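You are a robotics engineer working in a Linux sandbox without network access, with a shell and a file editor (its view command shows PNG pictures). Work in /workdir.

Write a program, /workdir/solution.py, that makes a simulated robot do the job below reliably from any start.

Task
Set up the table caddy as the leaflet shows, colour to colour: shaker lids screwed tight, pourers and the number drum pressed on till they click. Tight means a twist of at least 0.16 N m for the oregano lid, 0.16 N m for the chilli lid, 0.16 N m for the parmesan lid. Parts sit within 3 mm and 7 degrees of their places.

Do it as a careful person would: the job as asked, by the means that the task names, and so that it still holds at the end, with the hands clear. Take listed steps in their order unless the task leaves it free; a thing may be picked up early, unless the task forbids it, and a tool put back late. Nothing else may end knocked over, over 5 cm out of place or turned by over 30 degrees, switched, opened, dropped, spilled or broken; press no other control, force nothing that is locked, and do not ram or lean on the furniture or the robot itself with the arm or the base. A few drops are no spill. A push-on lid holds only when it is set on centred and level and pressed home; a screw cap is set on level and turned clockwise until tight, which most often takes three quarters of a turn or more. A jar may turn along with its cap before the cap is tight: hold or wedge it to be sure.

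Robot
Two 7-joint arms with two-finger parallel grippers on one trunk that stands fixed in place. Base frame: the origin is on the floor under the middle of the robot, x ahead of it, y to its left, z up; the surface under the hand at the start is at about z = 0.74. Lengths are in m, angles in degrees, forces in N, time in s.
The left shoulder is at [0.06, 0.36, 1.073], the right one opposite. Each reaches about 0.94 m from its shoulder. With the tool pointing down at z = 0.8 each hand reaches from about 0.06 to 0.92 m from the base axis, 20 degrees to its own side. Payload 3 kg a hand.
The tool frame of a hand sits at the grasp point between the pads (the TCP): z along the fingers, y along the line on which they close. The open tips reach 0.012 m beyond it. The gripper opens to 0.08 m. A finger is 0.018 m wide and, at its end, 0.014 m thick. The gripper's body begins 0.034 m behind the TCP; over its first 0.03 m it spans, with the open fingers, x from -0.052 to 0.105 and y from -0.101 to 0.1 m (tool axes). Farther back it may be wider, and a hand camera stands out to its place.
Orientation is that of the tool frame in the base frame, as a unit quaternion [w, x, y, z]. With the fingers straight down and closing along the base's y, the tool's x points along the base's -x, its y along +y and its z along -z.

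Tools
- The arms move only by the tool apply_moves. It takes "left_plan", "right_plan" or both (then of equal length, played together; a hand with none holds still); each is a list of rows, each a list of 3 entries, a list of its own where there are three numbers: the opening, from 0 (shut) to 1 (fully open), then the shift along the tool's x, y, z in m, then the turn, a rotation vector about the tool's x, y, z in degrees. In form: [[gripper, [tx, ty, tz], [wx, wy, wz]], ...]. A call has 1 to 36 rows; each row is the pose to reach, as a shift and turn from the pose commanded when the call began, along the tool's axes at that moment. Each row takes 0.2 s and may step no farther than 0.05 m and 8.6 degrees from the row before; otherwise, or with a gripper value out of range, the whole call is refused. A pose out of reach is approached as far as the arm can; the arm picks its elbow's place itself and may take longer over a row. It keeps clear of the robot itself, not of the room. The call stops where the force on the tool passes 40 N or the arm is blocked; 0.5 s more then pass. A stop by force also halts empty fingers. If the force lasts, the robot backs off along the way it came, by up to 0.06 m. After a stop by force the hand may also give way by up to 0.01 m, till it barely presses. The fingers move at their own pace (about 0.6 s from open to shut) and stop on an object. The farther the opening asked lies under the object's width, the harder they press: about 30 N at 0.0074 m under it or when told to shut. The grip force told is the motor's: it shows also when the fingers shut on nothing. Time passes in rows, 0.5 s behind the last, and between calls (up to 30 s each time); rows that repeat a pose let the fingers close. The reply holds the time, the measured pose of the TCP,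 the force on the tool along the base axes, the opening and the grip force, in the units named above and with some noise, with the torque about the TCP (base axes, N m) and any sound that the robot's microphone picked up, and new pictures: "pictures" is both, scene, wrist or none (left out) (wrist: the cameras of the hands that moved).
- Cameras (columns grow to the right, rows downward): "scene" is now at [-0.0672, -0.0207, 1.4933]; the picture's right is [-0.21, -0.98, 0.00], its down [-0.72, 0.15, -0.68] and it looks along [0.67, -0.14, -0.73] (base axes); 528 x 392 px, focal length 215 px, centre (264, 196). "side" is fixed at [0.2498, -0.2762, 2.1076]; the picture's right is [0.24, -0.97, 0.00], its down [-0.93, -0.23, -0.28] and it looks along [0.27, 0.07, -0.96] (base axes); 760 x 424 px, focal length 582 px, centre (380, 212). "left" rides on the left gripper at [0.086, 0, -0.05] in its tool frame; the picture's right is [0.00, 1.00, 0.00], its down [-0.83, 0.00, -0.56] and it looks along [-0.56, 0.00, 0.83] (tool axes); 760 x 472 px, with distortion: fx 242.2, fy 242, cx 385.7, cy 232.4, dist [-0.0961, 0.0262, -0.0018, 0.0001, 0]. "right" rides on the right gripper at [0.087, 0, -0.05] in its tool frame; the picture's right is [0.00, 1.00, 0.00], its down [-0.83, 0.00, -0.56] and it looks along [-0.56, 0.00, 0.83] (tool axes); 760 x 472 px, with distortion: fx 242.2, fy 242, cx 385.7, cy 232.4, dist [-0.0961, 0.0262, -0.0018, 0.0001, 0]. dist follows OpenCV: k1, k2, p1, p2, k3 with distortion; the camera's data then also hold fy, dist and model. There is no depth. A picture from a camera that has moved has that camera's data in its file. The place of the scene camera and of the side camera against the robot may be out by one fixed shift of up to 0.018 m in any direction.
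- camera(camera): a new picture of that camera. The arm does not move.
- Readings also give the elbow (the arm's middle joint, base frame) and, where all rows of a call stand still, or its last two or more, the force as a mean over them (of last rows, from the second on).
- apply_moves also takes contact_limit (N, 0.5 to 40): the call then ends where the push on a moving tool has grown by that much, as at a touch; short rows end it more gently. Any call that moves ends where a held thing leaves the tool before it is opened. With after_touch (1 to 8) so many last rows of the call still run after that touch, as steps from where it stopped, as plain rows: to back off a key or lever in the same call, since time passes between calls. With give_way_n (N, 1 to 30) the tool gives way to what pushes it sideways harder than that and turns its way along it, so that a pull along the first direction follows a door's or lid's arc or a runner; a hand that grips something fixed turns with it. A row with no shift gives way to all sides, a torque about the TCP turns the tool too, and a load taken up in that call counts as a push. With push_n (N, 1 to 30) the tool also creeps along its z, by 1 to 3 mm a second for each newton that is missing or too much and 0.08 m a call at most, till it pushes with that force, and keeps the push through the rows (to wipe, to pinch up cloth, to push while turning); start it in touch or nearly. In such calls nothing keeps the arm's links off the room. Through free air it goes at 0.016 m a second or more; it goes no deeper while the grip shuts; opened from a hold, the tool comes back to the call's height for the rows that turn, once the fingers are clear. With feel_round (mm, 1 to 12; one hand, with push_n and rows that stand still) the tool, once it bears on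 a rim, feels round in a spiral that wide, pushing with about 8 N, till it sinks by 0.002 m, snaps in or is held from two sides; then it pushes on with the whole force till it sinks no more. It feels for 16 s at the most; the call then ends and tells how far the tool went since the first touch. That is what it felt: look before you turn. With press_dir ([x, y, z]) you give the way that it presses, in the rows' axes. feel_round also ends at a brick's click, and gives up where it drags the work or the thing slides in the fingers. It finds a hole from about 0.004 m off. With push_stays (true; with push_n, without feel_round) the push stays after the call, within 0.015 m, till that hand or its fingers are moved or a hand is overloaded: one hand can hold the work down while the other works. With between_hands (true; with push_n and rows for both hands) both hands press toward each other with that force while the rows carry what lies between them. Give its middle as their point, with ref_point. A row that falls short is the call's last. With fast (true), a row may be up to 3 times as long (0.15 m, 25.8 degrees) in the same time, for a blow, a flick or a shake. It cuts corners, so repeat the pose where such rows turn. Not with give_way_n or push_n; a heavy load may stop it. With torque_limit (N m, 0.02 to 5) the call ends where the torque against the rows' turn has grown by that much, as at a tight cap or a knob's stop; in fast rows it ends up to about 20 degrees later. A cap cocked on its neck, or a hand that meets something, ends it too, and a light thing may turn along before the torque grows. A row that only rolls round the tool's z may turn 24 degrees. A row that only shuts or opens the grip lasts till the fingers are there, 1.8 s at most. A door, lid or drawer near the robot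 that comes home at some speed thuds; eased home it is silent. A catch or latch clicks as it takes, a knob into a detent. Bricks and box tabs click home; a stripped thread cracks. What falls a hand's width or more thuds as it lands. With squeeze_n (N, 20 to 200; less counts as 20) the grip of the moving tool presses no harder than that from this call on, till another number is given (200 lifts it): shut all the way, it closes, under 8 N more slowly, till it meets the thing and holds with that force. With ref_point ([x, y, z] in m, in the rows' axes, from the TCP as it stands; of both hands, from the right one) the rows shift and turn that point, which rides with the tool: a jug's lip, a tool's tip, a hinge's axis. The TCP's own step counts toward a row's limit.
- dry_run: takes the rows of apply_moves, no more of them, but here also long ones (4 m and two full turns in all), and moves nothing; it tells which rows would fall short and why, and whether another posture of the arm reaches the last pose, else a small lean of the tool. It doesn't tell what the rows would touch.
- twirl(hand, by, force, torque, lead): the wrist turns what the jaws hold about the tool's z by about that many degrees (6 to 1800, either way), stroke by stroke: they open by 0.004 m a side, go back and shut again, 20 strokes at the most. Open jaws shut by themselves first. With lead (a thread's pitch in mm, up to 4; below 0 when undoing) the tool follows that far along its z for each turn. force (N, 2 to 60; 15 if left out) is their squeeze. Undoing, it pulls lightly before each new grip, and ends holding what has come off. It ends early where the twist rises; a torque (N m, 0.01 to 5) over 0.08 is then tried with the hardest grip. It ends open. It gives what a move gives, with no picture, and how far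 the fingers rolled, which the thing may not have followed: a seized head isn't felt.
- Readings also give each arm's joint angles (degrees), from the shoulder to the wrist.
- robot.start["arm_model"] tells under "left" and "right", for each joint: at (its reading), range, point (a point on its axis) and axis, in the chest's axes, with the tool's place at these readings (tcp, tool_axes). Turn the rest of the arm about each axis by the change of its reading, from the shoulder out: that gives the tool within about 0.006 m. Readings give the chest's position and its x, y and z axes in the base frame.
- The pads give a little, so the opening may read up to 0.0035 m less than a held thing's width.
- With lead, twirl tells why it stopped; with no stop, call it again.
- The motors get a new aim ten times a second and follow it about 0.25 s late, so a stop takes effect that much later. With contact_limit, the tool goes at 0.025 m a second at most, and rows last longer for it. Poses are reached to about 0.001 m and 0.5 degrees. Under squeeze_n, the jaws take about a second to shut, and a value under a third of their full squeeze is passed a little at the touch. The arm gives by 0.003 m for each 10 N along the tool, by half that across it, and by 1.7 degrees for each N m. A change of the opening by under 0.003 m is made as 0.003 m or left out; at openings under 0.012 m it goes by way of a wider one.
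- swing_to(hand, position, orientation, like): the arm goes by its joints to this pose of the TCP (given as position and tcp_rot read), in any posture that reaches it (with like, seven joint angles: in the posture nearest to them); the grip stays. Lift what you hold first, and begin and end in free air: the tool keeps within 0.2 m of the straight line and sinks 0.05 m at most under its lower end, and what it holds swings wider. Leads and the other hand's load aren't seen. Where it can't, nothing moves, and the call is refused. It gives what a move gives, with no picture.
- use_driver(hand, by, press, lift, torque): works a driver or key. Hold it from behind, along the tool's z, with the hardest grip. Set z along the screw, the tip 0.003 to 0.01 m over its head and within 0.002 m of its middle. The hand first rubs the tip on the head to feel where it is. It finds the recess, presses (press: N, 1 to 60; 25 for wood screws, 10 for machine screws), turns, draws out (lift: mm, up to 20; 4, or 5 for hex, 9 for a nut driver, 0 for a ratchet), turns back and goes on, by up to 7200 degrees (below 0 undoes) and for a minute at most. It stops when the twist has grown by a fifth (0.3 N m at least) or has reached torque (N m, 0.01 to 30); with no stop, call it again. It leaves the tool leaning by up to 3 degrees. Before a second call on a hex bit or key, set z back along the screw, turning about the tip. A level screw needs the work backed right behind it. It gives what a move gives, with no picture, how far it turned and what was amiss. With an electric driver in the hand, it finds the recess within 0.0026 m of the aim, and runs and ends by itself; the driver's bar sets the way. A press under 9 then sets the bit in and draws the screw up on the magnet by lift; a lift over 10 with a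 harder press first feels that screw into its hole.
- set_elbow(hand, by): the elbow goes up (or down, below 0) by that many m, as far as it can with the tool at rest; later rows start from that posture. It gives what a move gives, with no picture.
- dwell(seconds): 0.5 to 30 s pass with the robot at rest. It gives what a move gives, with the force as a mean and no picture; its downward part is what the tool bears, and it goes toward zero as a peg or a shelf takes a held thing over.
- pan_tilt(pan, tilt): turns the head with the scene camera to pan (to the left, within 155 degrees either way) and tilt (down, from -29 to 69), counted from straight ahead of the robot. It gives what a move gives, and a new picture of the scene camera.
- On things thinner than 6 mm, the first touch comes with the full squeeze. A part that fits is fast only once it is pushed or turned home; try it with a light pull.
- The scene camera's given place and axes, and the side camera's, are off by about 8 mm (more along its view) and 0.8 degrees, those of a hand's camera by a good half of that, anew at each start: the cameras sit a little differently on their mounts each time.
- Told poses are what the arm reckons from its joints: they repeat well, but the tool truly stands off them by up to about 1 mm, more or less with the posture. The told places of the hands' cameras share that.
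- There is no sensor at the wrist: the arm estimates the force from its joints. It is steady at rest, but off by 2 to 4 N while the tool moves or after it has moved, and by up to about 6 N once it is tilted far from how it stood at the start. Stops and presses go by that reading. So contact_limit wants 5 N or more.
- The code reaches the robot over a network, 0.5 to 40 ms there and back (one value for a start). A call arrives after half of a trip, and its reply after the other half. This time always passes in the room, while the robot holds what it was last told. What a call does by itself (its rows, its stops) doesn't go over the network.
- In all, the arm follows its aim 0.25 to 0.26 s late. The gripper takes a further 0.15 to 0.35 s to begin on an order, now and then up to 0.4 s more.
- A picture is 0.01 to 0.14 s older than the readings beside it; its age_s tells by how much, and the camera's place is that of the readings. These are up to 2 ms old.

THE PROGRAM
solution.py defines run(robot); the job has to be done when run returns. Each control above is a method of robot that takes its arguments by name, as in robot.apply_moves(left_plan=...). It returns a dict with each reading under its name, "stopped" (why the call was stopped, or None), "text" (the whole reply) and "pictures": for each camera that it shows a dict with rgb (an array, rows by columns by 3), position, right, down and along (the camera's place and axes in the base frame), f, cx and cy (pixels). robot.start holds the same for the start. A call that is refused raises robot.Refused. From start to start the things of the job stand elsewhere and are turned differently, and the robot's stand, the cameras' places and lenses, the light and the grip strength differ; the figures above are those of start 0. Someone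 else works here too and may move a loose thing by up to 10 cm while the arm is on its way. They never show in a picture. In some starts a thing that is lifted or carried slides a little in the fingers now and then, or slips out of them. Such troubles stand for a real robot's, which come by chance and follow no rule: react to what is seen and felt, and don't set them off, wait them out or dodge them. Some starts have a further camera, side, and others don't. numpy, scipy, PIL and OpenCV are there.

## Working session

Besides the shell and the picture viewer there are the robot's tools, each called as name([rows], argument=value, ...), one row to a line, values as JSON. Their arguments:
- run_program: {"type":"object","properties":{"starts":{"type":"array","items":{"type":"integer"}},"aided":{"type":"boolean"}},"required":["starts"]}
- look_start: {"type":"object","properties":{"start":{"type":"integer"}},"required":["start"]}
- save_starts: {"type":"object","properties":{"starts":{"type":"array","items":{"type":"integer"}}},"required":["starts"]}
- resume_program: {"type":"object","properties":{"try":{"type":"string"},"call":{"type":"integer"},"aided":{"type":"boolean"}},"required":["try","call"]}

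Start 0 reads:
time_s: 0.0
left_position: [0.4783, 0.0818, 1.0702]
left_tcp_rot: [0.0, 0.0, 1.0, 0.0]
left_contact_force: [0.0, 0.0, 0.0]
left_moment: [0.0, 0.0, 0.0]
left_gripper_width: 0.0799
left_grip_force: 0.1
left_joint angles: [27.4, -7.6, 6.1, 127.4, 0.9, 60.1, 32.9]
left_elbow: [0.0909, 0.334, 1.397]
right_position: [0.5263, -0.3261, 1.0881]
right_tcp_rot: [0.0, 0.0, 1.0, 0.0]
right_contact_force: [0.0, 0.0, 0.0]
right_moment: [0.0, 0.0, 0.0]
right_gripper_width: 0.0799
right_grip_force: 0.1
right_joint angles: [0.2, -14.5, 3.7, 132.0, 1.1, 62.5, 3.3]
right_elbow: [0.0611, -0.355, 1.4]
chest position: [-0.0, -0.0001, 1.073]
chest axes: [[1.0, 0.0, 0.0], [0.0, 1.0, 0.0], [0.0, 0.0, 1.0]]
head pan, tilt: [-12.1, 47.1]
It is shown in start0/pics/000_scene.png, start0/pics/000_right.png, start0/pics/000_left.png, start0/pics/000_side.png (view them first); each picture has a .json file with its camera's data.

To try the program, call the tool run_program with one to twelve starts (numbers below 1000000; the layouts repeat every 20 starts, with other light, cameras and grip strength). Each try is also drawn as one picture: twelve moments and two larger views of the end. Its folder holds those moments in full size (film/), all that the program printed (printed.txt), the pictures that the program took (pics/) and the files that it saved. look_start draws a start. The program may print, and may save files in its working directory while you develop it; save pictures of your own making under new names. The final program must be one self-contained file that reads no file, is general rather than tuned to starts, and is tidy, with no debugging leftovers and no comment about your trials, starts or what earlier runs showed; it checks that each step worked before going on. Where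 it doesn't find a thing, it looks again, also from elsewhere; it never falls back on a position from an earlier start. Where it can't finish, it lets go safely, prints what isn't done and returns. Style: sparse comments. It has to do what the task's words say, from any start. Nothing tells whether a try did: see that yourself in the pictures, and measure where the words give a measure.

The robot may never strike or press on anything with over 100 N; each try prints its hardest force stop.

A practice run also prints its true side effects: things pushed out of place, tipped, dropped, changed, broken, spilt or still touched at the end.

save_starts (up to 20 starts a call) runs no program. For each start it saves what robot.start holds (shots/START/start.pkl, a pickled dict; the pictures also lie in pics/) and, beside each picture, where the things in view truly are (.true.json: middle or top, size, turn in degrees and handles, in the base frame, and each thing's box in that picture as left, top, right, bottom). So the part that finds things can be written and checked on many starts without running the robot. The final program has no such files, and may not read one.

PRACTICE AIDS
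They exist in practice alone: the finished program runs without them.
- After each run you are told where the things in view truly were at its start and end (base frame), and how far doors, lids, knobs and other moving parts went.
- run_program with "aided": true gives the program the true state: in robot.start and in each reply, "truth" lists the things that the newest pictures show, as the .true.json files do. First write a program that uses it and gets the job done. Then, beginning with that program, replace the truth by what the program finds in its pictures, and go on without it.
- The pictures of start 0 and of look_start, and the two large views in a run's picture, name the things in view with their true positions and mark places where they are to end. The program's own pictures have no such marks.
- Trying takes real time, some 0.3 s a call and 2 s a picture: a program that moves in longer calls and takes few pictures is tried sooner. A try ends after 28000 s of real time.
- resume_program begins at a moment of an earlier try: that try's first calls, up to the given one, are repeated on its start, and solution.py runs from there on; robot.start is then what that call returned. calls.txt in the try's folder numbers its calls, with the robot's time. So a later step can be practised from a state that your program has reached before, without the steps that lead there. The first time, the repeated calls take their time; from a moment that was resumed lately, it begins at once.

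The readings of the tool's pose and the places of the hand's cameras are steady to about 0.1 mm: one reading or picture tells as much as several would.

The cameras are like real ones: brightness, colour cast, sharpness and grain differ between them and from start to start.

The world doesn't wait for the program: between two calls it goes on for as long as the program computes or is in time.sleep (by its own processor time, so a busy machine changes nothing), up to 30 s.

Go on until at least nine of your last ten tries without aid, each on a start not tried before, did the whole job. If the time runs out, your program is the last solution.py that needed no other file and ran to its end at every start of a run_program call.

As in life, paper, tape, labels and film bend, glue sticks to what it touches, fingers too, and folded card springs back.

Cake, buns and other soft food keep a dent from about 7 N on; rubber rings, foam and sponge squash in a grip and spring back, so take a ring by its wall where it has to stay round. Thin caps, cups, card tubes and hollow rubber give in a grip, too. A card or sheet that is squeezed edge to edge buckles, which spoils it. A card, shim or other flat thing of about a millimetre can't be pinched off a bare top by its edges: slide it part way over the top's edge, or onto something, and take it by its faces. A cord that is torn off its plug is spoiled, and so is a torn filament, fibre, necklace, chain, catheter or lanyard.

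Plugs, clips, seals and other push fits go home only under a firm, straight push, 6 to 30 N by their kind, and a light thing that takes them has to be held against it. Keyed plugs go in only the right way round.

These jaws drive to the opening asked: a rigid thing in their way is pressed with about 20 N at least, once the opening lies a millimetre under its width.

```bash
cd /workdir; ls -laR . | head -50; cat start0/pics/*.json; nproc; free -g; python3 -V; pip list 2>/dev/null
```

```text
.:
total 16
drwxr-xr-x  4 agent agent 4096 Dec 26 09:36 .
drwxr-xr-x 22 root  root  4096 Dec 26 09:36 ..
drwxr-xr-x  2 agent agent 4096 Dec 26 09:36 pics
drwxr-xr-x  3 agent agent 4096 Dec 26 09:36 start0

./pics:
total 8
drwxr-xr-x 2 agent agent 4096 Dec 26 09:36 .
drwxr-xr-x 4 agent agent 4096 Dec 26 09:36 ..

./start0:
total 12
drwxr-xr-x 3 agent agent 4096 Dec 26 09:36 .
drwxr-xr-x 4 agent agent 4096 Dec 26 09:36 ..
drwxr-xr-x 2 agent agent 4096 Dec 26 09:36 pics

./start0/pics:
total 1788
drwxr-xr-x 2 agent agent   4096 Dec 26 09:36 .
drwxr-xr-x 3 agent agent   4096 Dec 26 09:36 ..
-rw-r--r-- 1 agent agent    275 Jan  1  1970 000_left.json
-rw-r--r-- 1 agent agent 471056 Jan  1  1970 000_left.png
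-rw-r--r-- 1 agent agent    274 Jan  1  1970 000_right.json
-rw-r--r-- 1 agent agent 488172 Jan  1  1970 000_right.png
-rw-r--r-- 1 agent agent    200 Jan  1  1970 000_scene.json
-rw-r--r-- 1 agent agent 341869 Jan  1  1970 000_scene.png
-rw-r--r-- 1 agent agent    197 Jan  1  1970 000_side.json
-rw-r--r-- 1 agent agent 493874 Jan  1  1970 000_side.png
{"position": [0.3918, 0.0827, 1.1203], "right": [-0.0001, 1.0, 0.0002], "down": [0.8272, -0.0001, 0.5619], "along": [0.5619, 0.0003, -0.8272], "f": 242.2, "cx": 385.7, "cy": 232.4, "fy": 242.0, "dist": [-0.0961, 0.0262, -0.0018, 0.0001, 0], "model": "radial", "age_s": 0.049}{"position": [0.4408, -0.3268, 1.1379], "right": [0.0006, 1.0, 0.0004], "down": [0.8272, -0.0007, 0.562], "along": [0.562, -0.0001, -0.8272], "f": 242.2, "cx": 385.7, "cy": 232.4, "fy": 242.0, "dist": [-0.0961, 0.0262, -0.0018, 0.0001, 0], "model": "radial", "age_s": 0.052}{"position": [-0.0672, -0.0207, 1.4933], "right": [-0.2094, -0.9778, 0.0], "down": [-0.7158, 0.1533, -0.6813], "along": [0.6662, -0.1426, -0.732], "f": 215.2, "cx": 264.0, "cy": 196.0, "age_s": 0.027}{"position": [0.2498, -0.2762, 2.1076], "right": [0.2423, -0.9702, 0.0], "down": [-0.931, -0.2325, -0.2813], "along": [0.273, 0.0682, -0.9596], "f": 582.5, "cx": 380.0, "cy": 212.0, "age_s": 0.052}2
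               total        used        free      shared  buff/cache   available
Mem:               3           0           3           0           0           3
Swap:              0           0           0
Python 3.13.15
```

View /workdir/start0/pics/000_scene.png

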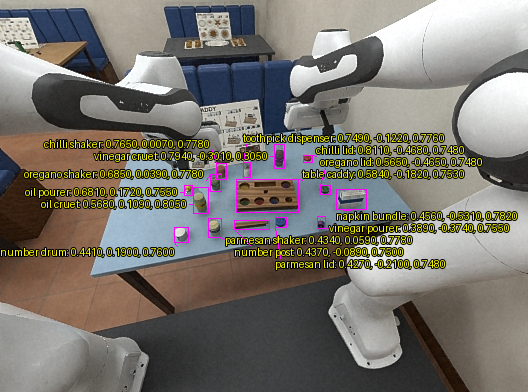

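View /workdir/start0/pics/000_right.png

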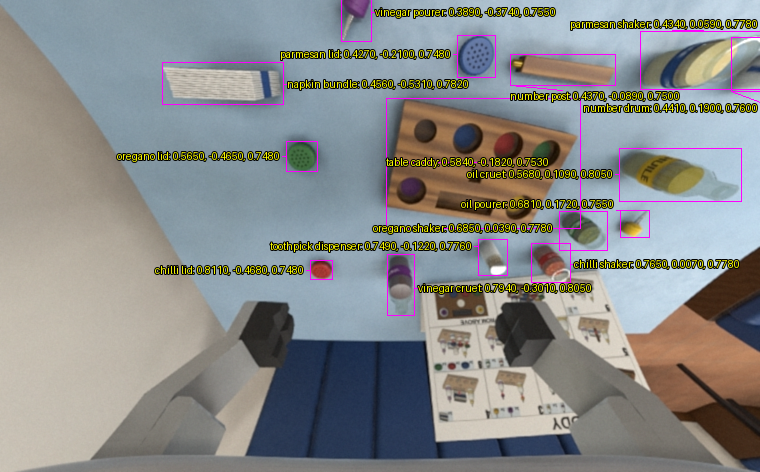

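View /workdir/start0/pics/000_left.png

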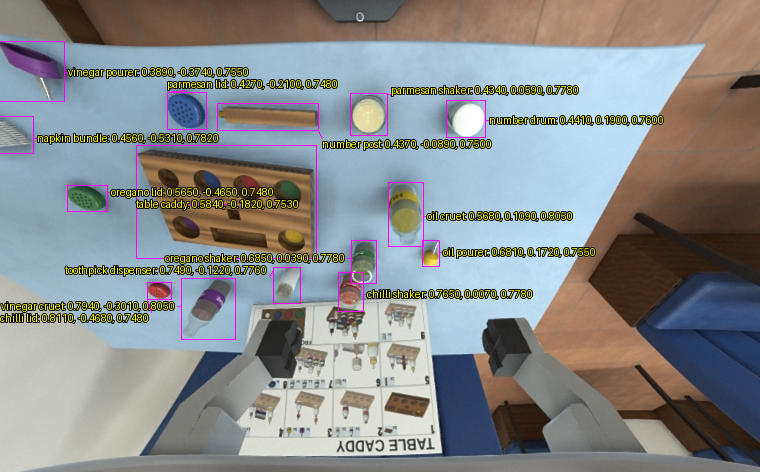

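View /workdir/start0/pics/000_side.png

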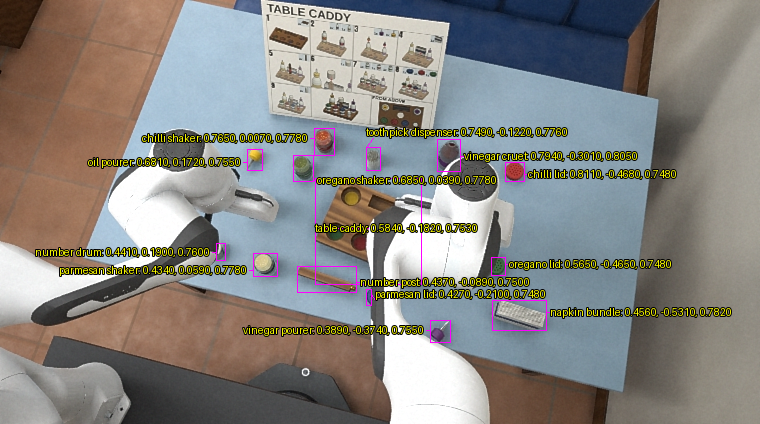

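save_starts(starts=[0,1,2,3,4,5,6,7,8,9,10,11,12,13,14,15,16,17,18,19])

```text
shots/0: start.pkl, pics/000_scene.true.json, pics/000_right.true.json, pics/000_left.true.json, pics/000_side.true.json
shots/1: start.pkl, pics/000_scene.true.json, pics/000_right.true.json, pics/000_left.true.json, pics/000_side.true.json
shots/2: start.pkl, pics/000_scene.true.json, pics/000_right.true.json, pics/000_left.true.json, pics/000_side.true.json
shots/3: start.pkl, pics/000_scene.true.json, pics/000_right.true.json, pics/000_left.true.json, pics/000_side.true.json
shots/4: start.pkl, pics/000_scene.true.json, pics/000_right.true.json, pics/000_left.true.json, pics/000_side.true.json
shots/5: start.pkl, pics/000_scene.true.json, pics/000_right.true.json, pics/000_left.true.json, pics/000_side.true.json
shots/6: start.pkl, pics/000_scene.true.json, pics/000_right.true.json, pics/000_left.true.json, pics/000_side.true.json
shots/7: start.pkl, pics/000_scene.true.json, pics/000_right.true.json, pics/000_left.true.json, pics/000_side.true.json
shots/8: start.pkl, pics/000_scene.true.json, pics/000_right.true.json, pics/000_left.true.json, pics/000_side.true.json
shots/9: start.pkl, pics/000_scene.true.json, pics/000_right.true.json, pics/000_left.true.json, pics/000_side.true.json
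shots/10: start.pkl, pics/000_scene.true.json, pics/000_right.true.json, pics/000_left.true.json, pics/000_side.true.json
shots/11: start.pkl, pics/000_scene.true.json, pics/000_right.true.json, pics/000_left.true.json, pics/000_side.true.json
shots/12: start.pkl, pics/000_scene.true.json, pics/000_right.true.json, pics/000_left.true.json, pics/000_side.true.json
shots/13: start.pkl, pics/000_scene.true.json, pics/000_right.true.json, pics/000_left.true.json, pics/000_side.true.json
shots/14: start.pkl, pics/000_scene.true.json, pics/000_right.true.json, pics/000_left.true.json, pics/000_side.true.json
shots/15: start.pkl, pics/000_scene.true.json, pics/000_right.true.json, pics/000_left.true.json, pics/000_side.true.json
shots/16: start.pkl, pics/000_scene.true.json, pics/000_right.true.json, pics/000_left.true.json, pics/000_side.true.json
shots/17: start.pkl, pics/000_scene.true.json, pics/000_right.true.json, pics/000_left.true.json, pics/000_side.true.json
shots/18: start.pkl, pics/000_scene.true.json, pics/000_right.true.json, pics/000_left.true.json, pics/000_side.true.json
shots/19: start.pkl, pics/000_scene.true.json, pics/000_right.true.json, pics/000_left.true.json, pics/000_side.true.json
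```

```bash
cd /workdir; cat > /tmp/lay.py <<'E'
import json,glob,pickle
for s in range(20):
    T={}
    for f in sorted(glob.glob(f'shots/{s}/pics/*.true.json')):
        for t in json.load(open(f))['things']: T[t['name']]=t
    d=pickle.load(open(f'shots/{s}/start.pkl','rb'))
    print('==',s,list(d['pictures']),d['left_position'],d['right_position'],d['left_tcp_rot'],d['right_tcp_rot'],d['chest position'],d['head pan, tilt'], d['pictures']['left']['rgb'].shape,d['pictures']['left']['f'],d['pictures']['right']['f'])
    if s<4:
      for n,t in T.items(): print('  ',n,t['centre'],t['size'],t['yaw'],t['tilt'],{k:v for k,v in t.items() if k not in('name','centre','size','yaw','tilt','box','foot_top_z')})
    else: print('  ',T['table caddy'], len(T))
E
python3 /tmp/lay.py
```

```text
== 0 ['scene', 'right', 'left', 'side'] [0.4783, 0.0818, 1.0702] [0.5263, -0.3261, 1.0881] [0.0, 0.0, 1.0, 0.0] [0.0, 0.0, 1.0, 0.0] [-0.0, -0.0001, 1.073] [-12.1, 47.1] (472, 760, 3) 242.2 242.2
   table caddy [0.584, -0.182, 0.753] [0.27, 0.168, 0.026] -99.0 0 {}
   oil cruet [0.568, 0.109, 0.805] [0.048, 0.048, 0.13] 157.0 0 {}
   vinegar cruet [0.794, -0.301, 0.805] [0.048, 0.048, 0.13] -23.0 0 {}
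   oregano shaker [0.685, 0.039, 0.778] [0.044, 0.044, 0.076] -34.0 0 {}
   chilli shaker [0.765, 0.007, 0.778] [0.044, 0.044, 0.076] 69.0 0 {}
   parmesan shaker [0.434, 0.059, 0.778] [0.044, 0.044, 0.076] -84.0 0 {}
   toothpick dispenser [0.749, -0.122, 0.776] [0.032, 0.032, 0.072] -136.0 0 {}
   napkin bundle [0.456, -0.531, 0.782] [0.1, 0.03, 0.085] -94.0 0 {}
   number post [0.437, -0.089, 0.75] [0.02, 0.02, 0.142] 86.0 90 {}
   oil pourer [0.681, 0.172, 0.755] [0.03, 0.03, 0.052] 168.0 90 {}
   vinegar pourer [0.389, -0.374, 0.755] [0.03, 0.03, 0.052] -28.0 90 {}
   oregano lid [0.565, -0.465, 0.748] [0.045, 0.045, 0.016] 34.0 0 {}
   chilli lid [0.811, -0.468, 0.748] [0.045, 0.045, 0.016] -29.0 0 {}
   parmesan lid [0.427, -0.21, 0.748] [0.045, 0.045, 0.016] -134.0 0 {}
   number drum [0.441, 0.19, 0.76] [0.042, 0.042, 0.04] 125.0 0 {}
== 1 ['scene', 'right', 'left', 'side'] [0.5703, 0.2062, 1.0812] [0.4761, -0.3149, 1.0064] [-0.001, 0.0, 1.0, 0.0] [0.0, 0.0, 1.0, 0.0] [-0.0, -0.0, 1.0731] [-1.1, 46.5] (472, 760, 3) 242.2 242.2
   table caddy [0.691, -0.016, 0.753] [0.27, 0.168, 0.026] -94.0 0 {}
   oil cruet [0.76, 0.252, 0.805] [0.048, 0.048, 0.13] -129.0 0 {}
   vinegar cruet [0.593, -0.23, 0.805] [0.048, 0.048, 0.13] 88.0 0 {}
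   oregano shaker [0.646, 0.226, 0.778] [0.044, 0.044, 0.076] 115.0 0 {}
   chilli shaker [0.549, 0.158, 0.778] [0.044, 0.044, 0.076] 154.0 0 {}
   parmesan shaker [0.434, 0.033, 0.778] [0.044, 0.044, 0.076] 175.0 0 {}
   toothpick dispenser [0.72, -0.414, 0.776] [0.032, 0.032, 0.072] -97.0 0 {}
   napkin bundle [0.736, -0.317, 0.782] [0.1, 0.03, 0.085] -87.0 0 {}
   number post [0.527, -0.089, 0.75] [0.02, 0.02, 0.142] 78.0 90 {}
   oil pourer [0.731, 0.351, 0.755] [0.03, 0.03, 0.052] 144.0 90 {}
   vinegar pourer [0.639, -0.331, 0.755] [0.03, 0.03, 0.052] -83.0 90 {}
   oregano lid [0.437, -0.116, 0.748] [0.045, 0.045, 0.016] -113.0 0 {}
   chilli lid [0.671, -0.49, 0.748] [0.045, 0.045, 0.016] -98.0 0 {}
   parmesan lid [0.476, -0.222, 0.748] [0.045, 0.045, 0.016] 132.0 0 {}
   number drum [0.466, 0.297, 0.76] [0.042, 0.042, 0.04] 61.0 0 {}
== 2 ['scene', 'right', 'left', 'side'] [0.6646, 0.2177, 1.046] [0.5319, -0.2693, 1.0465] [0.0, 0.0, 1.0, 0.0] [0.001, -0.001, 1.0, 0.0] [0.0, -0.0001, 1.0731] [1.3, 48.2] (472, 760, 3) 242.2 242.2
   table caddy [0.596, -0.037, 0.753] [0.27, 0.168, 0.026] 111.0 0 {}
   oil cruet [0.791, 0.073, 0.805] [0.048, 0.048, 0.13] -140.0 0 {}
   vinegar cruet [0.46, -0.314, 0.805] [0.048, 0.048, 0.13] -82.0 0 {}
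   oregano shaker [0.48, 0.235, 0.778] [0.044, 0.044, 0.076] 19.0 0 {}
   chilli shaker [0.563, 0.248, 0.778] [0.044, 0.044, 0.076] 159.0 0 {}
   parmesan shaker [0.366, -0.037, 0.778] [0.044, 0.044, 0.076] 132.0 0 {}
   toothpick dispenser [0.604, -0.246, 0.776] [0.032, 0.032, 0.072] 169.0 0 {}
   napkin bundle [0.628, -0.38, 0.782] [0.1, 0.03, 0.085] -91.0 0 {}
   number post [0.428, 0.022, 0.75] [0.02, 0.02, 0.142] 95.0 90 {}
   oil pourer [0.71, 0.298, 0.755] [0.03, 0.03, 0.052] 130.0 90 {}
   vinegar pourer [0.721, -0.369, 0.755] [0.03, 0.03, 0.052] 3.0 90 {}
   oregano lid [0.674, -0.28, 0.748] [0.045, 0.045, 0.016] -71.0 0 {}
   chilli lid [0.534, -0.381, 0.748] [0.045, 0.045, 0.016] -142.0 0 {}
   parmesan lid [0.421, -0.133, 0.748] [0.045, 0.045, 0.016] 27.0 0 {}
   number drum [0.443, 0.365, 0.76] [0.042, 0.042, 0.04] 67.0 0 {}
== 3 ['scene', 'right', 'left', 'side'] [0.5856, 0.2694, 1.0349] [0.5835, -0.2899, 1.0573] [0.0, 0.0, 1.0, 0.0] [0.0, 0.002, 1.0, 0.001] [-0.0002, 0.0002, 1.0733] [-2.5, 44.8] (472, 760, 3) 242.2 242.2
   table caddy [0.694, 0.0, 0.753] [0.27, 0.168, 0.026] -87.0 0 {}
   oil cruet [0.84, 0.263, 0.805] [0.048, 0.048, 0.13] -175.0 0 {}
   vinegar cruet [0.845, -0.048, 0.805] [0.048, 0.048, 0.13] 82.0 0 {}
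   oregano shaker [0.905, 0.171, 0.778] [0.044, 0.044, 0.076] 34.0 0 {}
   chilli shaker [0.563, 0.339, 0.778] [0.044, 0.044, 0.076] -138.0 0 {}
   parmesan shaker [0.546, 0.126, 0.778] [0.044, 0.044, 0.076] -172.0 0 {}
   toothpick dispenser [0.561, -0.051, 0.776] [0.032, 0.032, 0.072] -52.0 0 {}
   napkin bundle [0.864, -0.451, 0.782] [0.1, 0.03, 0.085] 151.0 0 {}
   number post [0.489, -0.071, 0.75] [0.02, 0.02, 0.142] 85.0 90 {}
   oil pourer [0.545, 0.197, 0.755] [0.03, 0.03, 0.052] 142.0 90 {}
   vinegar pourer [0.714, -0.322, 0.755] [0.03, 0.03, 0.052] 123.0 90 {}
   oregano lid [0.523, -0.432, 0.748] [0.045, 0.045, 0.016] -170.0 0 {}
   chilli lid [0.662, -0.197, 0.748] [0.045, 0.045, 0.016] 127.0 0 {}
   parmesan lid [0.747, -0.232, 0.748] [0.045, 0.045, 0.016] -22.0 0 {}
   number drum [0.664, 0.186, 0.76] [0.042, 0.042, 0.04] 140.0 0 {}
== 4 ['scene', 'right', 'left', 'side'] [0.5022, 0.1314, 1.0665] [0.5979, -0.3144, 1.0713] [-0.001, -0.003, 1.0, -0.002] [0.0, -0.001, 1.0, 0.0] [0.0, -0.0001, 1.073] [-6.9, 52.8] (472, 760, 3) 242.2 242.2
   {'name': 'table caddy', 'centre': [0.589, -0.005, 0.753], 'size': [0.27, 0.168, 0.026], 'yaw': 93.0, 'tilt': 0, 'foot_top_z': [0.74, 0.766], 'box': [401, 109, 472, 220]} 16
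== 5 ['scene', 'right', 'left', 'side'] [0.5392, 0.1519, 1.0254] [0.4345, -0.3222, 1.0434] [0.002, 0.0, 1.0, 0.0] [0.0, 0.001, 1.0, 0.0] [0.0003, 0.0001, 1.073] [-6.1, 48.6] (472, 760, 3) 242.2 242.2
   {'name': 'table caddy', 'centre': [0.6, -0.1, 0.753], 'size': [0.27, 0.168, 0.026], 'yaw': -90.0, 'tilt': 0, 'foot_top_z': [0.74, 0.766], 'box': [312, 153, 441, 264]} 15
== 6 ['scene', 'right', 'left', 'side'] [0.5097, 0.1218, 1.017] [0.4327, -0.2935, 1.0551] [-0.001, 0.001, 1.0, 0.002] [0.001, 0.0, 1.0, 0.0] [0.0, 0.0001, 1.0731] [-5.9, 51.4] (472, 760, 3) 242.2 242.2
   {'name': 'table caddy', 'centre': [0.577, -0.11, 0.753], 'size': [0.27, 0.168, 0.026], 'yaw': -96.0, 'tilt': 0, 'foot_top_z': [0.74, 0.766], 'box': [306, 170, 425, 293]} 16
== 7 ['scene', 'right', 'left', 'side'] [0.588, 0.2962, 1.0766] [0.5152, -0.1531, 1.0255] [-0.001, -0.001, 1.0, 0.0] [-0.001, 0.0, 1.0, 0.0] [-0.0001, -0.0, 1.0729] [-1.1, 47.7] (472, 760, 3) 242.2 242.2
   {'name': 'table caddy', 'centre': [0.666, -0.04, 0.753], 'size': [0.27, 0.168, 0.026], 'yaw': -90.0, 'tilt': 0, 'foot_top_z': [0.74, 0.766], 'box': [292, 158, 429, 279]} 15
== 8 ['scene', 'right', 'left', 'side'] [0.5803, 0.1774, 1.0534] [0.5081, -0.2172, 1.0694] [0.0, -0.002, 1.0, -0.001] [0.0, -0.001, 1.0, -0.001] [0.0, -0.0001, 1.073] [-1.5, 50.5] (472, 760, 3) 242.2 242.2
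   {'name': 'table caddy', 'centre': [0.55, -0.05, 0.753], 'size': [0.27, 0.168, 0.026], 'yaw': -90.0, 'tilt': 0, 'foot_top_z': [0.74, 0.766], 'box': [347, 141, 459, 209]} 16
== 9 ['scene', 'right', 'left', 'side'] [0.6046, 0.225, 1.0485] [0.5941, -0.3451, 0.9834] [0.0, 0.0, 1.0, 0.0] [0.001, 0.001, 1.0, 0.0] [0.0001, 0.0, 1.0729] [3.1, 47.3] (472, 760, 3) 242.2 242.2
   {'name': 'table caddy', 'centre': [0.674, 0.044, 0.753], 'size': [0.27, 0.168, 0.026], 'yaw': -178.0, 'tilt': 0, 'foot_top_z': [0.74, 0.766], 'box': [369, 117, 454, 231]} 15
== 10 ['scene', 'right', 'left', 'side'] [0.4878, 0.205, 1.0433] [0.5913, -0.2379, 1.0825] [-0.001, -0.001, 1.0, 0.0] [0.001, 0.0, 1.0, 0.0] [0.0001, 0.0, 1.0729] [4.5, 50.6] (472, 760, 3) 242.2 242.2
   {'name': 'table caddy', 'centre': [0.661, 0.035, 0.753], 'size': [0.27, 0.168, 0.026], 'yaw': -107.0, 'tilt': 0, 'foot_top_z': [0.74, 0.766], 'box': [305, 155, 406, 252]} 15
== 11 ['scene', 'right', 'left', 'side'] [0.5792, 0.2999, 1.0191] [0.5955, -0.2297, 1.0821] [0.0, 0.0, 1.0, 0.0] [0.0, 0.0, 1.0, 0.0] [-0.0001, 0.0, 1.073] [-2.7, 47.1] (472, 760, 3) 242.2 242.2
   {'name': 'table caddy', 'centre': [0.701, 0.047, 0.753], 'size': [0.27, 0.168, 0.026], 'yaw': 85.0, 'tilt': 0, 'foot_top_z': [0.74, 0.766], 'box': [304, 117, 439, 238]} 15
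== 12 ['scene', 'right', 'left', 'side'] [0.4795, 0.3066, 1.0019] [0.5012, -0.1689, 1.0822] [0.0, 0.0, 1.0, 0.0] [0.0, 0.0, 1.0, 0.0] [0.0002, 0.0, 1.0731] [14.2, 53.5] (472, 760, 3) 242.2 242.2
   {'name': 'table caddy', 'centre': [0.55, 0.05, 0.753], 'size': [0.27, 0.168, 0.026], 'yaw': -90.0, 'tilt': 0, 'foot_top_z': [0.74, 0.766], 'box': [309, 209, 431, 313]} 15
== 13 ['scene', 'right', 'left', 'side'] [0.5313, 0.2897, 1.0194] [0.6366, -0.2114, 1.0453] [0.0, 0.001, 1.0, -0.001] [0.0, 0.0, 1.0, 0.0] [-0.0, 0.0001, 1.0732] [-5.0, 52.0] (472, 760, 3) 242.2 242.2
   {'name': 'table caddy', 'centre': [0.595, -0.018, 0.753], 'size': [0.27, 0.168, 0.026], 'yaw': -163.0, 'tilt': 0, 'foot_top_z': [0.74, 0.766], 'box': [376, 131, 458, 247]} 16
== 14 ['scene', 'right', 'left', 'side'] [0.5558, 0.1191, 1.0145] [0.3964, -0.342, 1.0182] [0.001, 0.0, 1.0, 0.0] [0.0, 0.0, 1.0, 0.0] [0.0, -0.0001, 1.0731] [-9.0, 46.8] (472, 760, 3) 242.2 242.2
   {'name': 'table caddy', 'centre': [0.558, -0.152, 0.753], 'size': [0.27, 0.168, 0.026], 'yaw': -91.0, 'tilt': 0, 'foot_top_z': [0.74, 0.766], 'box': [354, 146, 481, 288]} 15
== 15 ['scene', 'right', 'left', 'side'] [0.6305, 0.2037, 1.0] [0.4547, -0.2438, 1.0616] [0.0, 0.0, 1.0, 0.0] [-0.001, 0.001, 1.0, 0.0] [-0.0001, -0.0, 1.0731] [-4.2, 48.4] (472, 760, 3) 242.2 242.2
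   {'name': 'table caddy', 'centre': [0.586, -0.061, 0.753], 'size': [0.27, 0.168, 0.026], 'yaw': -78.0, 'tilt': 0, 'foot_top_z': [0.74, 0.766], 'box': [338, 200, 468, 304]} 15
== 16 ['scene', 'right', 'left', 'side'] [0.4897, 0.1641, 1.0284] [0.459, -0.2429, 1.0166] [0.001, 0.001, 1.0, 0.0] [0.0, 0.0, 1.0, -0.001] [-0.0, -0.0, 1.0731] [-5.3, 41.5] (472, 760, 3) 242.2 242.2
   {'name': 'table caddy', 'centre': [0.717, -0.052, 0.753], 'size': [0.27, 0.168, 0.026], 'yaw': 87.0, 'tilt': 0, 'foot_top_z': [0.74, 0.766], 'box': [313, 145, 463, 282]} 15
== 17 ['scene', 'right', 'left', 'side'] [0.5297, 0.2168, 0.9824] [0.5368, -0.2144, 1.0784] [0.0, 0.0, 1.0, 0.0] [-0.001, 0.0, 1.0, 0.001] [-0.0001, -0.0, 1.0731] [-0.6, 51.1] (472, 760, 3) 242.2 242.2
   {'name': 'table caddy', 'centre': [0.567, -0.004, 0.753], 'size': [0.27, 0.168, 0.026], 'yaw': -89.0, 'tilt': 0, 'foot_top_z': [0.74, 0.766], 'box': [309, 167, 419, 282]} 15
== 18 ['scene', 'right', 'left', 'side'] [0.5089, 0.1993, 1.0438] [0.5373, -0.2635, 1.0095] [0.0, 0.001, 1.0, 0.001] [-0.001, 0.001, 1.0, 0.0] [-0.0, -0.0001, 1.073] [-7.8, 47.6] (472, 760, 3) 242.2 242.2
   {'name': 'table caddy', 'centre': [0.593, -0.097, 0.753], 'size': [0.27, 0.168, 0.026], 'yaw': 85.0, 'tilt': 0, 'foot_top_z': [0.74, 0.766], 'box': [313, 201, 427, 275]} 15
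== 19 ['scene', 'right', 'left', 'side'] [0.5572, 0.193, 1.0927] [0.566, -0.1805, 1.0768] [0.0, 0.0, 1.0, 0.0] [0.0, 0.0, 1.0, 0.0] [-0.0001, 0.0002, 1.0731] [-2.0, 53.3] (472, 760, 3) 242.2 242.2
   {'name': 'table caddy', 'centre': [0.538, -0.02, 0.753], 'size': [0.27, 0.168, 0.026], 'yaw': 9.0, 'tilt': 0, 'foot_top_z': [0.74, 0.766], 'box': [354, 168, 446, 245]} 16
```

```bash
cd /workdir; mkdir -p v; python3 -c "
import cv2,numpy as np
for k in range(2):
    ims=[cv2.imread(f'shots/{s}/pics/000_side.png') for s in range(k*6,k*6+6)]
    ims=[cv2.resize(i,(760,424)) for i in ims]
    cv2.imwrite(f'v/side{k}.png',np.vstack([np.hstack(ims[i:i+2]) for i in (0,2,4)]))
"
```

```text
(no output)
```

View /workdir/v/side0.png

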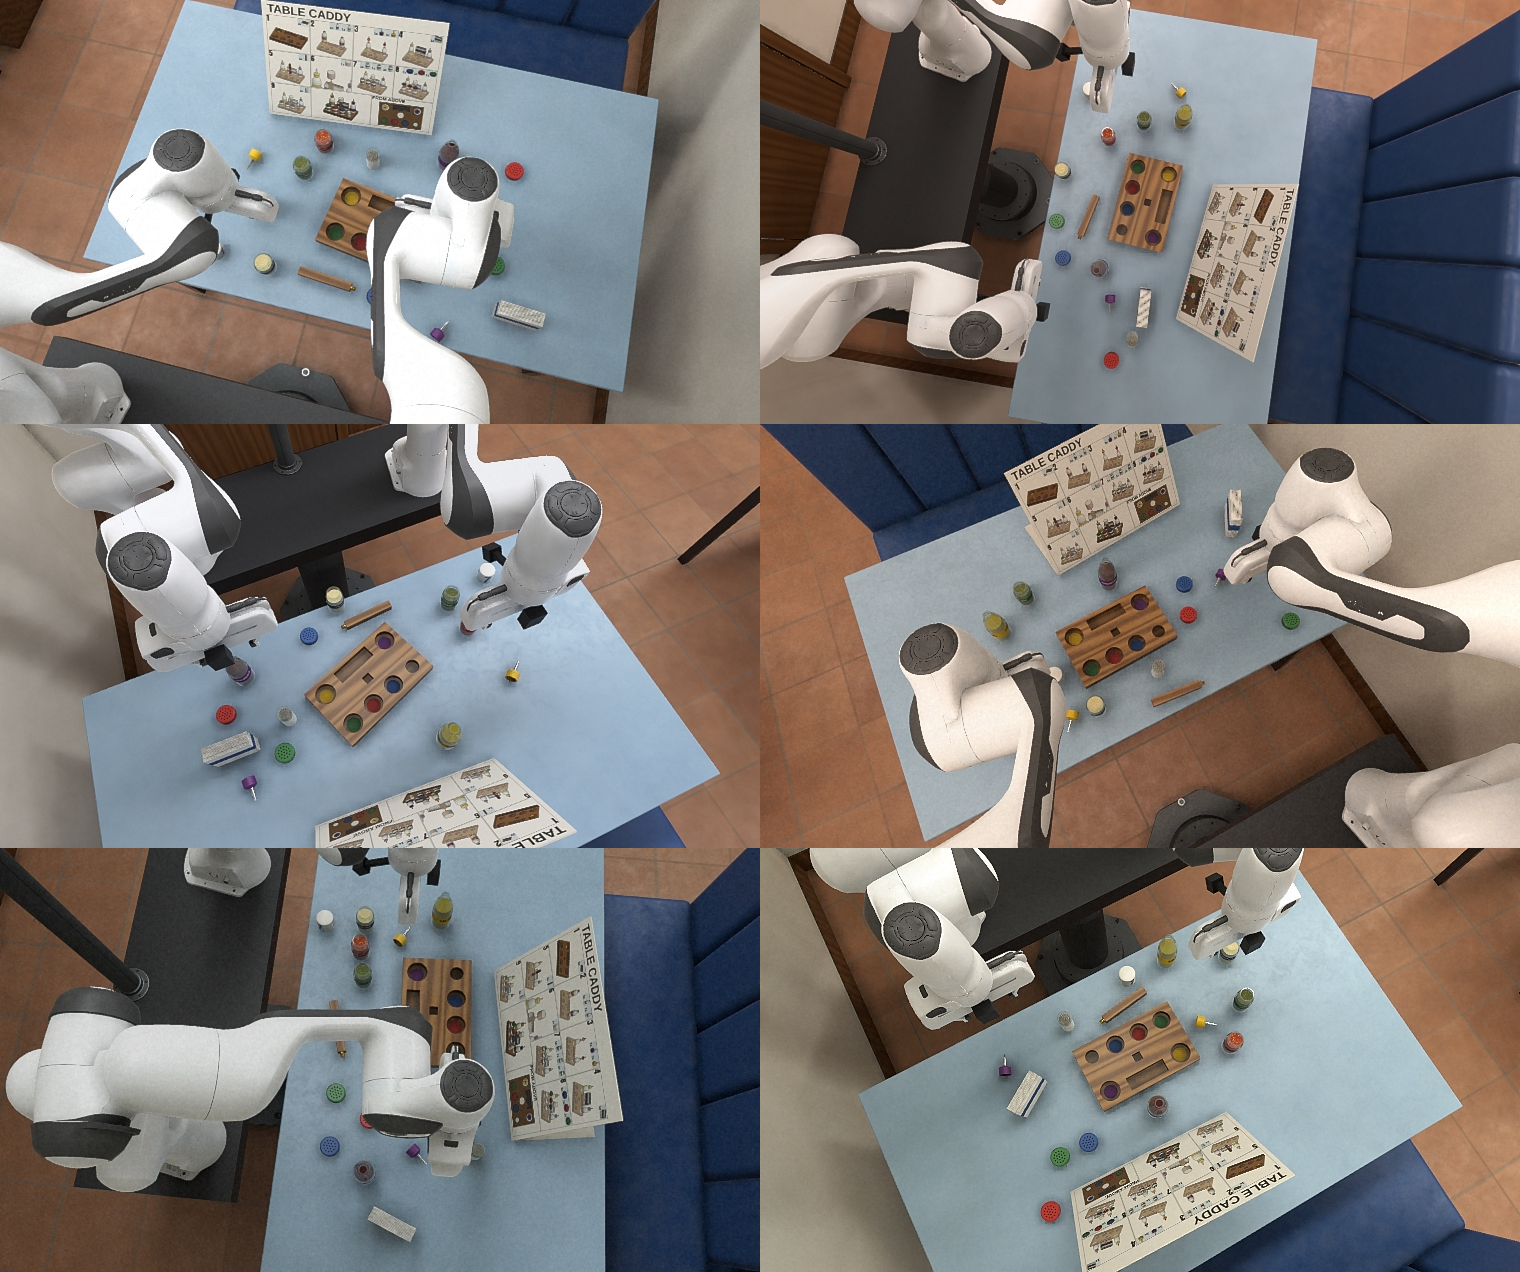

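```bash
cd /workdir; cat > /tmp/lay.py <<'E'
import json,glob,pickle
import numpy as np
A={}
for s in range(20):
    T={}
    for f in sorted(glob.glob(f'shots/{s}/pics/*.true.json')):
        for t in json.load(open(f))['things']: T[t['name']]=t
    for n,t in T.items(): A.setdefault(n,[]).append((s,t))
for n,L in A.items():
    print(n,set(tuple(t['size']) for s,t in L),set(t['tilt'] for s,t in L))
    print('   ',' '.join(f"{s}:({t['centre'][0]:.2f},{t['centre'][1]:.2f},{t['yaw']:.0f})" for s,t in L))
    if len(L)<20: print(L[0])
E
python3 /tmp/lay.py
```

```text
table caddy {(0.27, 0.168, 0.026)} {0}
    0:(0.58,-0.18,-99) 1:(0.69,-0.02,-94) 2:(0.60,-0.04,111) 3:(0.69,0.00,-87) 4:(0.59,-0.01,93) 5:(0.60,-0.10,-90) 6:(0.58,-0.11,-96) 7:(0.67,-0.04,-90) 8:(0.55,-0.05,-90) 9:(0.67,0.04,-178) 10:(0.66,0.04,-107) 11:(0.70,0.05,85) 12:(0.55,0.05,-90) 13:(0.59,-0.02,-163) 14:(0.56,-0.15,-91) 15:(0.59,-0.06,-78) 16:(0.72,-0.05,87) 17:(0.57,-0.00,-89) 18:(0.59,-0.10,85) 19:(0.54,-0.02,9)
oil cruet {(0.048, 0.048, 0.13)} {0}
    0:(0.57,0.11,157) 1:(0.76,0.25,-129) 2:(0.79,0.07,-140) 3:(0.84,0.26,-175) 4:(0.58,0.24,-132) 5:(0.41,0.09,127) 6:(0.67,0.25,-68) 7:(0.67,0.19,138) 8:(0.57,0.18,-174) 9:(0.73,0.21,73) 10:(0.80,0.42,160) 11:(0.86,0.11,59) 12:(0.75,0.28,28) 13:(0.58,0.21,-126) 14:(0.76,-0.08,107) 15:(0.75,0.01,-143) 16:(0.77,0.17,102) 17:(0.37,0.18,171) 18:(0.76,-0.13,-89) 19:(0.51,0.25,167)
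vinegar cruet {(0.048, 0.048, 0.13)} {0}
    0:(0.79,-0.30,-23) 1:(0.59,-0.23,88) 2:(0.46,-0.31,-82) 3:(0.84,-0.05,82) 4:(0.46,-0.40,163) 5:(0.74,-0.12,178) 6:(0.52,-0.44,-122) 7:(0.82,-0.14,-149) 8:(0.69,0.02,-126) 9:(0.82,-0.14,-151) 10:(0.75,-0.20,148) 11:(0.71,-0.28,161) 12:(0.71,-0.07,-147) 13:(0.35,-0.31,-106) 14:(0.41,-0.35,175) 15:(0.45,-0.26,70) 16:(0.86,-0.23,57) 17:(0.51,-0.29,72) 18:(0.77,-0.04,-150) 19:(0.48,-0.27,-129)
oregano shaker {(0.044, 0.044, 0.076)} {0}
    0:(0.69,0.04,-34) 1:(0.65,0.23,115) 2:(0.48,0.23,19) 3:(0.91,0.17,34) 4:(0.41,0.06,-74) 5:(0.61,0.20,-86) 6:(0.49,0.10,163) 7:(0.78,0.35,-129) 8:(0.33,0.26,30) 9:(0.47,-0.05,-110) 10:(0.46,-0.09,-115) 11:(0.65,0.39,109) 12:(0.54,0.25,-113) 13:(0.40,0.33,83) 14:(0.47,0.03,-85) 15:(0.80,0.13,7) 16:(0.61,0.21,109) 17:(0.66,0.23,-39) 18:(0.61,0.22,173) 19:(0.62,0.27,-152)
chilli shaker {(0.044, 0.044, 0.076)} {0}
    0:(0.77,0.01,69) 1:(0.55,0.16,154) 2:(0.56,0.25,159) 3:(0.56,0.34,-138) 4:(0.39,0.14,161) 5:(0.69,0.12,-55) 6:(0.48,0.23,81) 7:(0.58,0.23,132) 8:(0.67,0.27,-26) 9:(0.68,0.44,-51) 10:(0.58,0.29,-44) 11:(0.46,0.30,123) 12:(0.69,0.19,108) 13:(0.55,0.37,66) 14:(0.77,0.09,167) 15:(0.65,0.27,81) 16:(0.72,0.24,110) 17:(0.49,0.28,-77) 18:(0.55,0.15,-68) 19:(0.58,0.16,-149)
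parmesan shaker {(0.044, 0.044, 0.076)} {0}
    0:(0.43,0.06,-84) 1:(0.43,0.03,175) 2:(0.37,-0.04,132) 3:(0.55,0.13,-172) 4:(0.40,0.21,-14) 5:(0.48,0.24,-146) 6:(0.40,0.16,26) 7:(0.57,0.14,19) 8:(0.41,-0.22,51) 9:(0.56,0.29,33) 10:(0.74,0.24,98) 11:(0.78,0.40,175) 12:(0.71,0.05,24) 13:(0.48,0.20,79) 14:(0.66,0.03,91) 15:(0.76,0.23,-45) 16:(0.61,0.13,-152) 17:(0.35,0.25,-93) 18:(0.70,0.20,17) 19:(0.43,0.18,-22)
toothpick dispenser {(0.032, 0.032, 0.072)} {0}
    0:(0.75,-0.12,-136) 1:(0.72,-0.41,-97) 2:(0.60,-0.25,169) 3:(0.56,-0.05,-52) 4:(0.70,-0.33,164) 5:(0.45,-0.21,-156) 6:(0.63,-0.34,-148) 7:(0.53,-0.20,87) 8:(0.60,-0.40,-131) 9:(0.74,-0.15,-113) 10:(0.73,-0.33,108) 11:(0.57,-0.11,-79) 12:(0.41,-0.15,-14) 13:(0.40,-0.06,77) 14:(0.69,-0.21,-86) 15:(0.40,-0.07,-91) 16:(0.78,-0.33,-168) 17:(0.46,-0.18,10) 18:(0.47,-0.44,-162) 19:(0.57,-0.23,-169)
napkin bundle {(0.1, 0.03, 0.085)} {0}
    0:(0.46,-0.53,-94) 1:(0.74,-0.32,-87) 2:(0.63,-0.38,-91) 3:(0.86,-0.45,151) 4:(0.53,-0.50,-22) 5:(0.56,-0.37,123) 6:(0.70,-0.39,104) 7:(0.78,-0.28,-49) 8:(0.49,-0.31,-166) 9:(0.68,-0.14,-87) 10:(0.62,-0.21,82) 11:(0.58,-0.21,71) 12:(0.50,-0.17,77) 13:(0.47,-0.25,-30) 14:(0.61,-0.53,-27) 15:(0.71,-0.47,32) 16:(0.61,-0.33,-91) 17:(0.72,-0.16,81) 18:(0.51,-0.36,160) 19:(0.46,-0.42,93)
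number post {(0.02, 0.02, 0.142)} {90}
    0:(0.44,-0.09,86) 1:(0.53,-0.09,78) 2:(0.43,0.02,95) 3:(0.49,-0.07,85) 4:(0.36,-0.07,106) 5:(0.47,-0.07,99) 6:(0.41,-0.07,87) 7:(0.54,-0.03,107) 8:(0.40,-0.00,83) 9:(0.47,0.10,74) 10:(0.50,0.15,74) 11:(0.51,0.10,71) 12:(0.38,0.13,69) 13:(0.41,0.07,91) 14:(0.42,-0.20,78) 15:(0.44,-0.01,91) 16:(0.56,-0.01,59) 17:(0.40,0.05,88) 18:(0.42,-0.04,115) 19:(0.34,0.03,77)
oil pourer {(0.03, 0.03, 0.052)} {90}
    0:(0.68,0.17,168) 1:(0.73,0.35,144) 2:(0.71,0.30,130) 3:(0.55,0.20,142) 4:(0.50,0.19,59) 5:(0.61,0.10,50) 6:(0.64,0.08,122) 7:(0.64,0.36,89) 8:(0.45,0.14,-147) 9:(0.48,0.24,-114) 10:(0.67,0.40,-96) 11:(0.67,0.26,79) 12:(0.55,0.39,176) 13:(0.67,0.17,-128) 14:(0.48,0.21,-102) 15:(0.54,0.12,1) 16:(0.79,0.27,78) 17:(0.71,0.10,-36) 18:(0.54,0.29,142) 19:(0.45,0.34,-115)
vinegar pourer {(0.03, 0.03, 0.052)} {90}
    0:(0.39,-0.37,-28) 1:(0.64,-0.33,-83) 2:(0.72,-0.37,3) 3:(0.71,-0.32,123) 4:(0.57,-0.35,-41) 5:(0.46,-0.40,157) 6:(0.46,-0.35,-76) 7:(0.48,-0.26,103) 8:(0.53,-0.23,172) 9:(0.50,-0.22,119) 10:(0.56,-0.32,-46) 11:(0.53,-0.34,124) 12:(0.71,-0.15,-135) 13:(0.73,-0.22,145) 14:(0.76,-0.36,-129) 15:(0.77,-0.16,145) 16:(0.73,-0.26,-50) 17:(0.48,-0.38,133) 18:(0.59,-0.46,-69) 19:(0.72,-0.28,178)
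oregano lid {(0.045, 0.045, 0.016)} {0}
    0:(0.56,-0.47,34) 1:(0.44,-0.12,-113) 2:(0.67,-0.28,-71) 3:(0.52,-0.43,-170) 4:(0.37,-0.22,-71) 5:(0.73,-0.38,-16) 6:(0.38,-0.33,-31) 7:(0.58,-0.40,13) 8:(0.33,-0.34,170) 9:(0.46,-0.14,68) 10:(0.48,-0.24,-168) 11:(0.86,-0.06,168) 12:(0.66,-0.33,-99) 13:(0.48,-0.44,-57) 14:(0.59,-0.35,-83) 15:(0.56,-0.30,-145) 16:(0.54,-0.14,-175) 17:(0.66,-0.30,89) 18:(0.44,-0.26,-35) 19:(0.43,-0.18,22)
chilli lid {(0.045, 0.045, 0.016)} {0}
    0:(0.81,-0.47,-29) 1:(0.67,-0.49,-98) 2:(0.53,-0.38,-142) 3:(0.66,-0.20,127) 4:(0.46,-0.28,-35) 5:(0.83,-0.45,55) 6:(0.40,-0.46,64) 7:(0.41,0.02,95) 8:(0.34,-0.13,-123) 9:(0.73,-0.23,-18) 10:(0.37,-0.20,11) 11:(0.76,-0.16,125) 12:(0.35,-0.25,133) 13:(0.62,-0.26,178) 14:(0.49,-0.50,-118) 15:(0.42,-0.18,-39) 16:(0.61,-0.46,-26) 17:(0.36,-0.24,-44) 18:(0.78,-0.22,155) 19:(0.36,-0.28,-28)
parmesan lid {(0.045, 0.045, 0.016)} {0}
    0:(0.43,-0.21,-134) 1:(0.48,-0.22,132) 2:(0.42,-0.13,27) 3:(0.75,-0.23,-22) 4:(0.37,-0.35,-2) 5:(0.73,-0.30,13) 6:(0.34,-0.19,92) 7:(0.68,-0.26,175) 8:(0.69,-0.14,-133) 9:(0.66,-0.23,-180) 10:(0.41,0.18,44) 11:(0.51,-0.02,140) 12:(0.60,-0.17,-162) 13:(0.38,-0.17,175) 14:(0.69,-0.35,-121) 15:(0.52,-0.39,-22) 16:(0.52,0.21,-39) 17:(0.38,-0.10,17) 18:(0.41,-0.17,-73) 19:(0.28,-0.28,100)
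number drum {(0.042, 0.042, 0.04)} {0}
    0:(0.44,0.19,125) 1:(0.47,0.30,61) 2:(0.44,0.36,67) 3:(0.66,0.19,140) 4:(0.30,0.21,-32) 5:(0.41,-0.02,101) 6:(0.41,-0.22,160) 7:(0.48,0.25,-16) 8:(0.59,0.26,68) 9:(0.45,0.34,41) 10:(0.50,0.34,-130) 11:(0.56,0.30,66) 12:(0.66,0.30,27) 13:(0.35,0.14,-125) 14:(0.45,0.12,29) 15:(0.39,-0.01,-91) 16:(0.63,0.35,-2) 17:(0.62,0.34,177) 18:(0.80,0.07,-154) 19:(0.28,0.17,88)
leaflet {(0.42, 0.193, 0.265)} {0}
    4:(0.85,-0.07,-82) 6:(0.88,0.02,-95) 8:(0.88,-0.05,-83) 13:(0.90,-0.04,-91) 19:(0.84,-0.03,-92)
(4, {'name': 'leaflet', 'centre': [0.85, -0.075, 0.873], 'size': [0.42, 0.193, 0.265], 'yaw': -82.0, 'tilt': 0, 'foot_top_z': [0.74, 1.005], 'box': [494, 68, 623, 293]})
```

look_start(start=4)

```text
time_s: 0.0
left_position: [0.5022, 0.1314, 1.0665]
left_tcp_rot: [-0.001, -0.003, 1.0, -0.002]
left_contact_force: [0.0, 0.0, 0.0]
left_moment: [0.0, 0.0, 0.0]
left_gripper_width: 0.08
left_grip_force: 0.0
left_joint angles: [21.2, -8.2, 5.9, 128.7, 1.2, 59.5, 26.7]
left_elbow: [0.091, 0.3388, 1.3971]
right_position: [0.5979, -0.3144, 1.0713]
right_tcp_rot: [0.0, -0.001, 1.0, 0.0]
right_contact_force: [0.0, 0.0, 0.0]
right_moment: [0.0, 0.0, 0.0]
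right_gripper_width: 0.08
right_grip_force: 0.0
right_joint angles: [3.4, -1.2, 1.5, 120.0, 0.0, 61.3, 4.8]
right_elbow: [0.135, -0.353, 1.391]
chest position: [0.0, -0.0001, 1.073]
chest axes: [[1.0, -0.0002, 0.0], [0.0002, 1.0, 0.0], [0.0, 0.0, 1.0]]
head pan, tilt: [-6.9, 52.8]
pictures: runs/002_start4/pics/000_scene.png, runs/002_start4/pics/000_right.png, runs/002_start4/pics/000_left.png, runs/002_start4/pics/000_side.png
```

```bash
cd /workdir; cat > lib0.py <<'E'
import numpy as np, json, pickle
from scipy.spatial.transform import Rotation as Rot
def qmat(q): return Rot.from_quat([q[1],q[2],q[3],q[0]]).as_matrix()
DOWN=np.diag([-1.,1.,-1.])
def rz(a): return Rot.from_euler('z',a,degrees=True).as_matrix()
def ry(a): return Rot.from_euler('y',a,degrees=True).as_matrix()
def rx(a): return Rot.from_euler('x',a,degrees=True).as_matrix()
class Arm:
    def __init__(s,robot,name):
        s.robot=robot; s.name=name
        s.p=np.array(robot.start[name+'_position']); s.R=qmat(robot.start[name+'_tcp_rot']); s.g=1.0
    def move(s,p=None,R=None,g=None,step=0.045,astep=8,hold=0,**kw):
        p=s.p if p is None else np.array(p,float); R=s.R if R is None else R; g=s.g if g is None else g
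        while True:
            d=s.R.T@(p-s.p); w=Rot.from_matrix(s.R.T@R).as_rotvec(degrees=True)
            n=int(max(1,np.ceil(np.linalg.norm(d)/step),np.ceil(np.linalg.norm(w)/astep)))
            m=min(n,36-hold)
            rows=[[g,list(d*i/n),list(w*i/n)] for i in range(1,m+1)]
            rows+=[rows[-1]]*hold
            r=s.robot.apply_moves(**{s.name+'_plan':rows},**kw)
            s.g=g
            if r['stopped']:
                print('STOP',r['stopped'])
                s.p=np.array(r[s.name+'_position']); s.R=qmat(r[s.name+'_tcp_rot']); break
            s.p=s.p+s.R@(d*m/n); s.R=s.R@Rot.from_rotvec(w*m/n,degrees=True).as_matrix()
            if m==n: break
        s.r=r
        return r
E
cat > exp1.py <<'E'
def run(robot):
    T={t['name']:t for t in robot.start['truth']}
    print(T.keys())
    L=Arm(robot,'left'); R=Arm(robot,'right')
    print(L.move([0.45,0.42,1.1])['text'])
    c=np.array([0.85,-0.075,0.873])
    F=rz(8)
    for dz,dy,dist in [(0,0,0.24),(0.07,0.14,0.12),(0.07,0.0,0.12),(0.07,-0.14,0.12),(0.0,-0.14,0.12),(0.0,0,0.12),(0.0,0.14,0.12),(-0.06,0.12,0.14),(-0.06,0.0,0.14),(-0.06,-0.12,0.14)]:
        tgt=c+F@np.array([-0.048+dz*0.36,dy,dz])
        Rt=F@ry(-30)@DOWN
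        along=Rt@np.array([-0.56,0,0.83])
        cam=tgt-along*(dist+0.02)
        p=cam-Rt@np.array([0.087,0,-0.05])
        r=R.move(p,Rt,pictures='wrist')
        print(p,r['right_position'],r['stopped'])
    print(r['text'])
E
cat lib0.py exp1.py > solution.py
```

```text
(no output)
```

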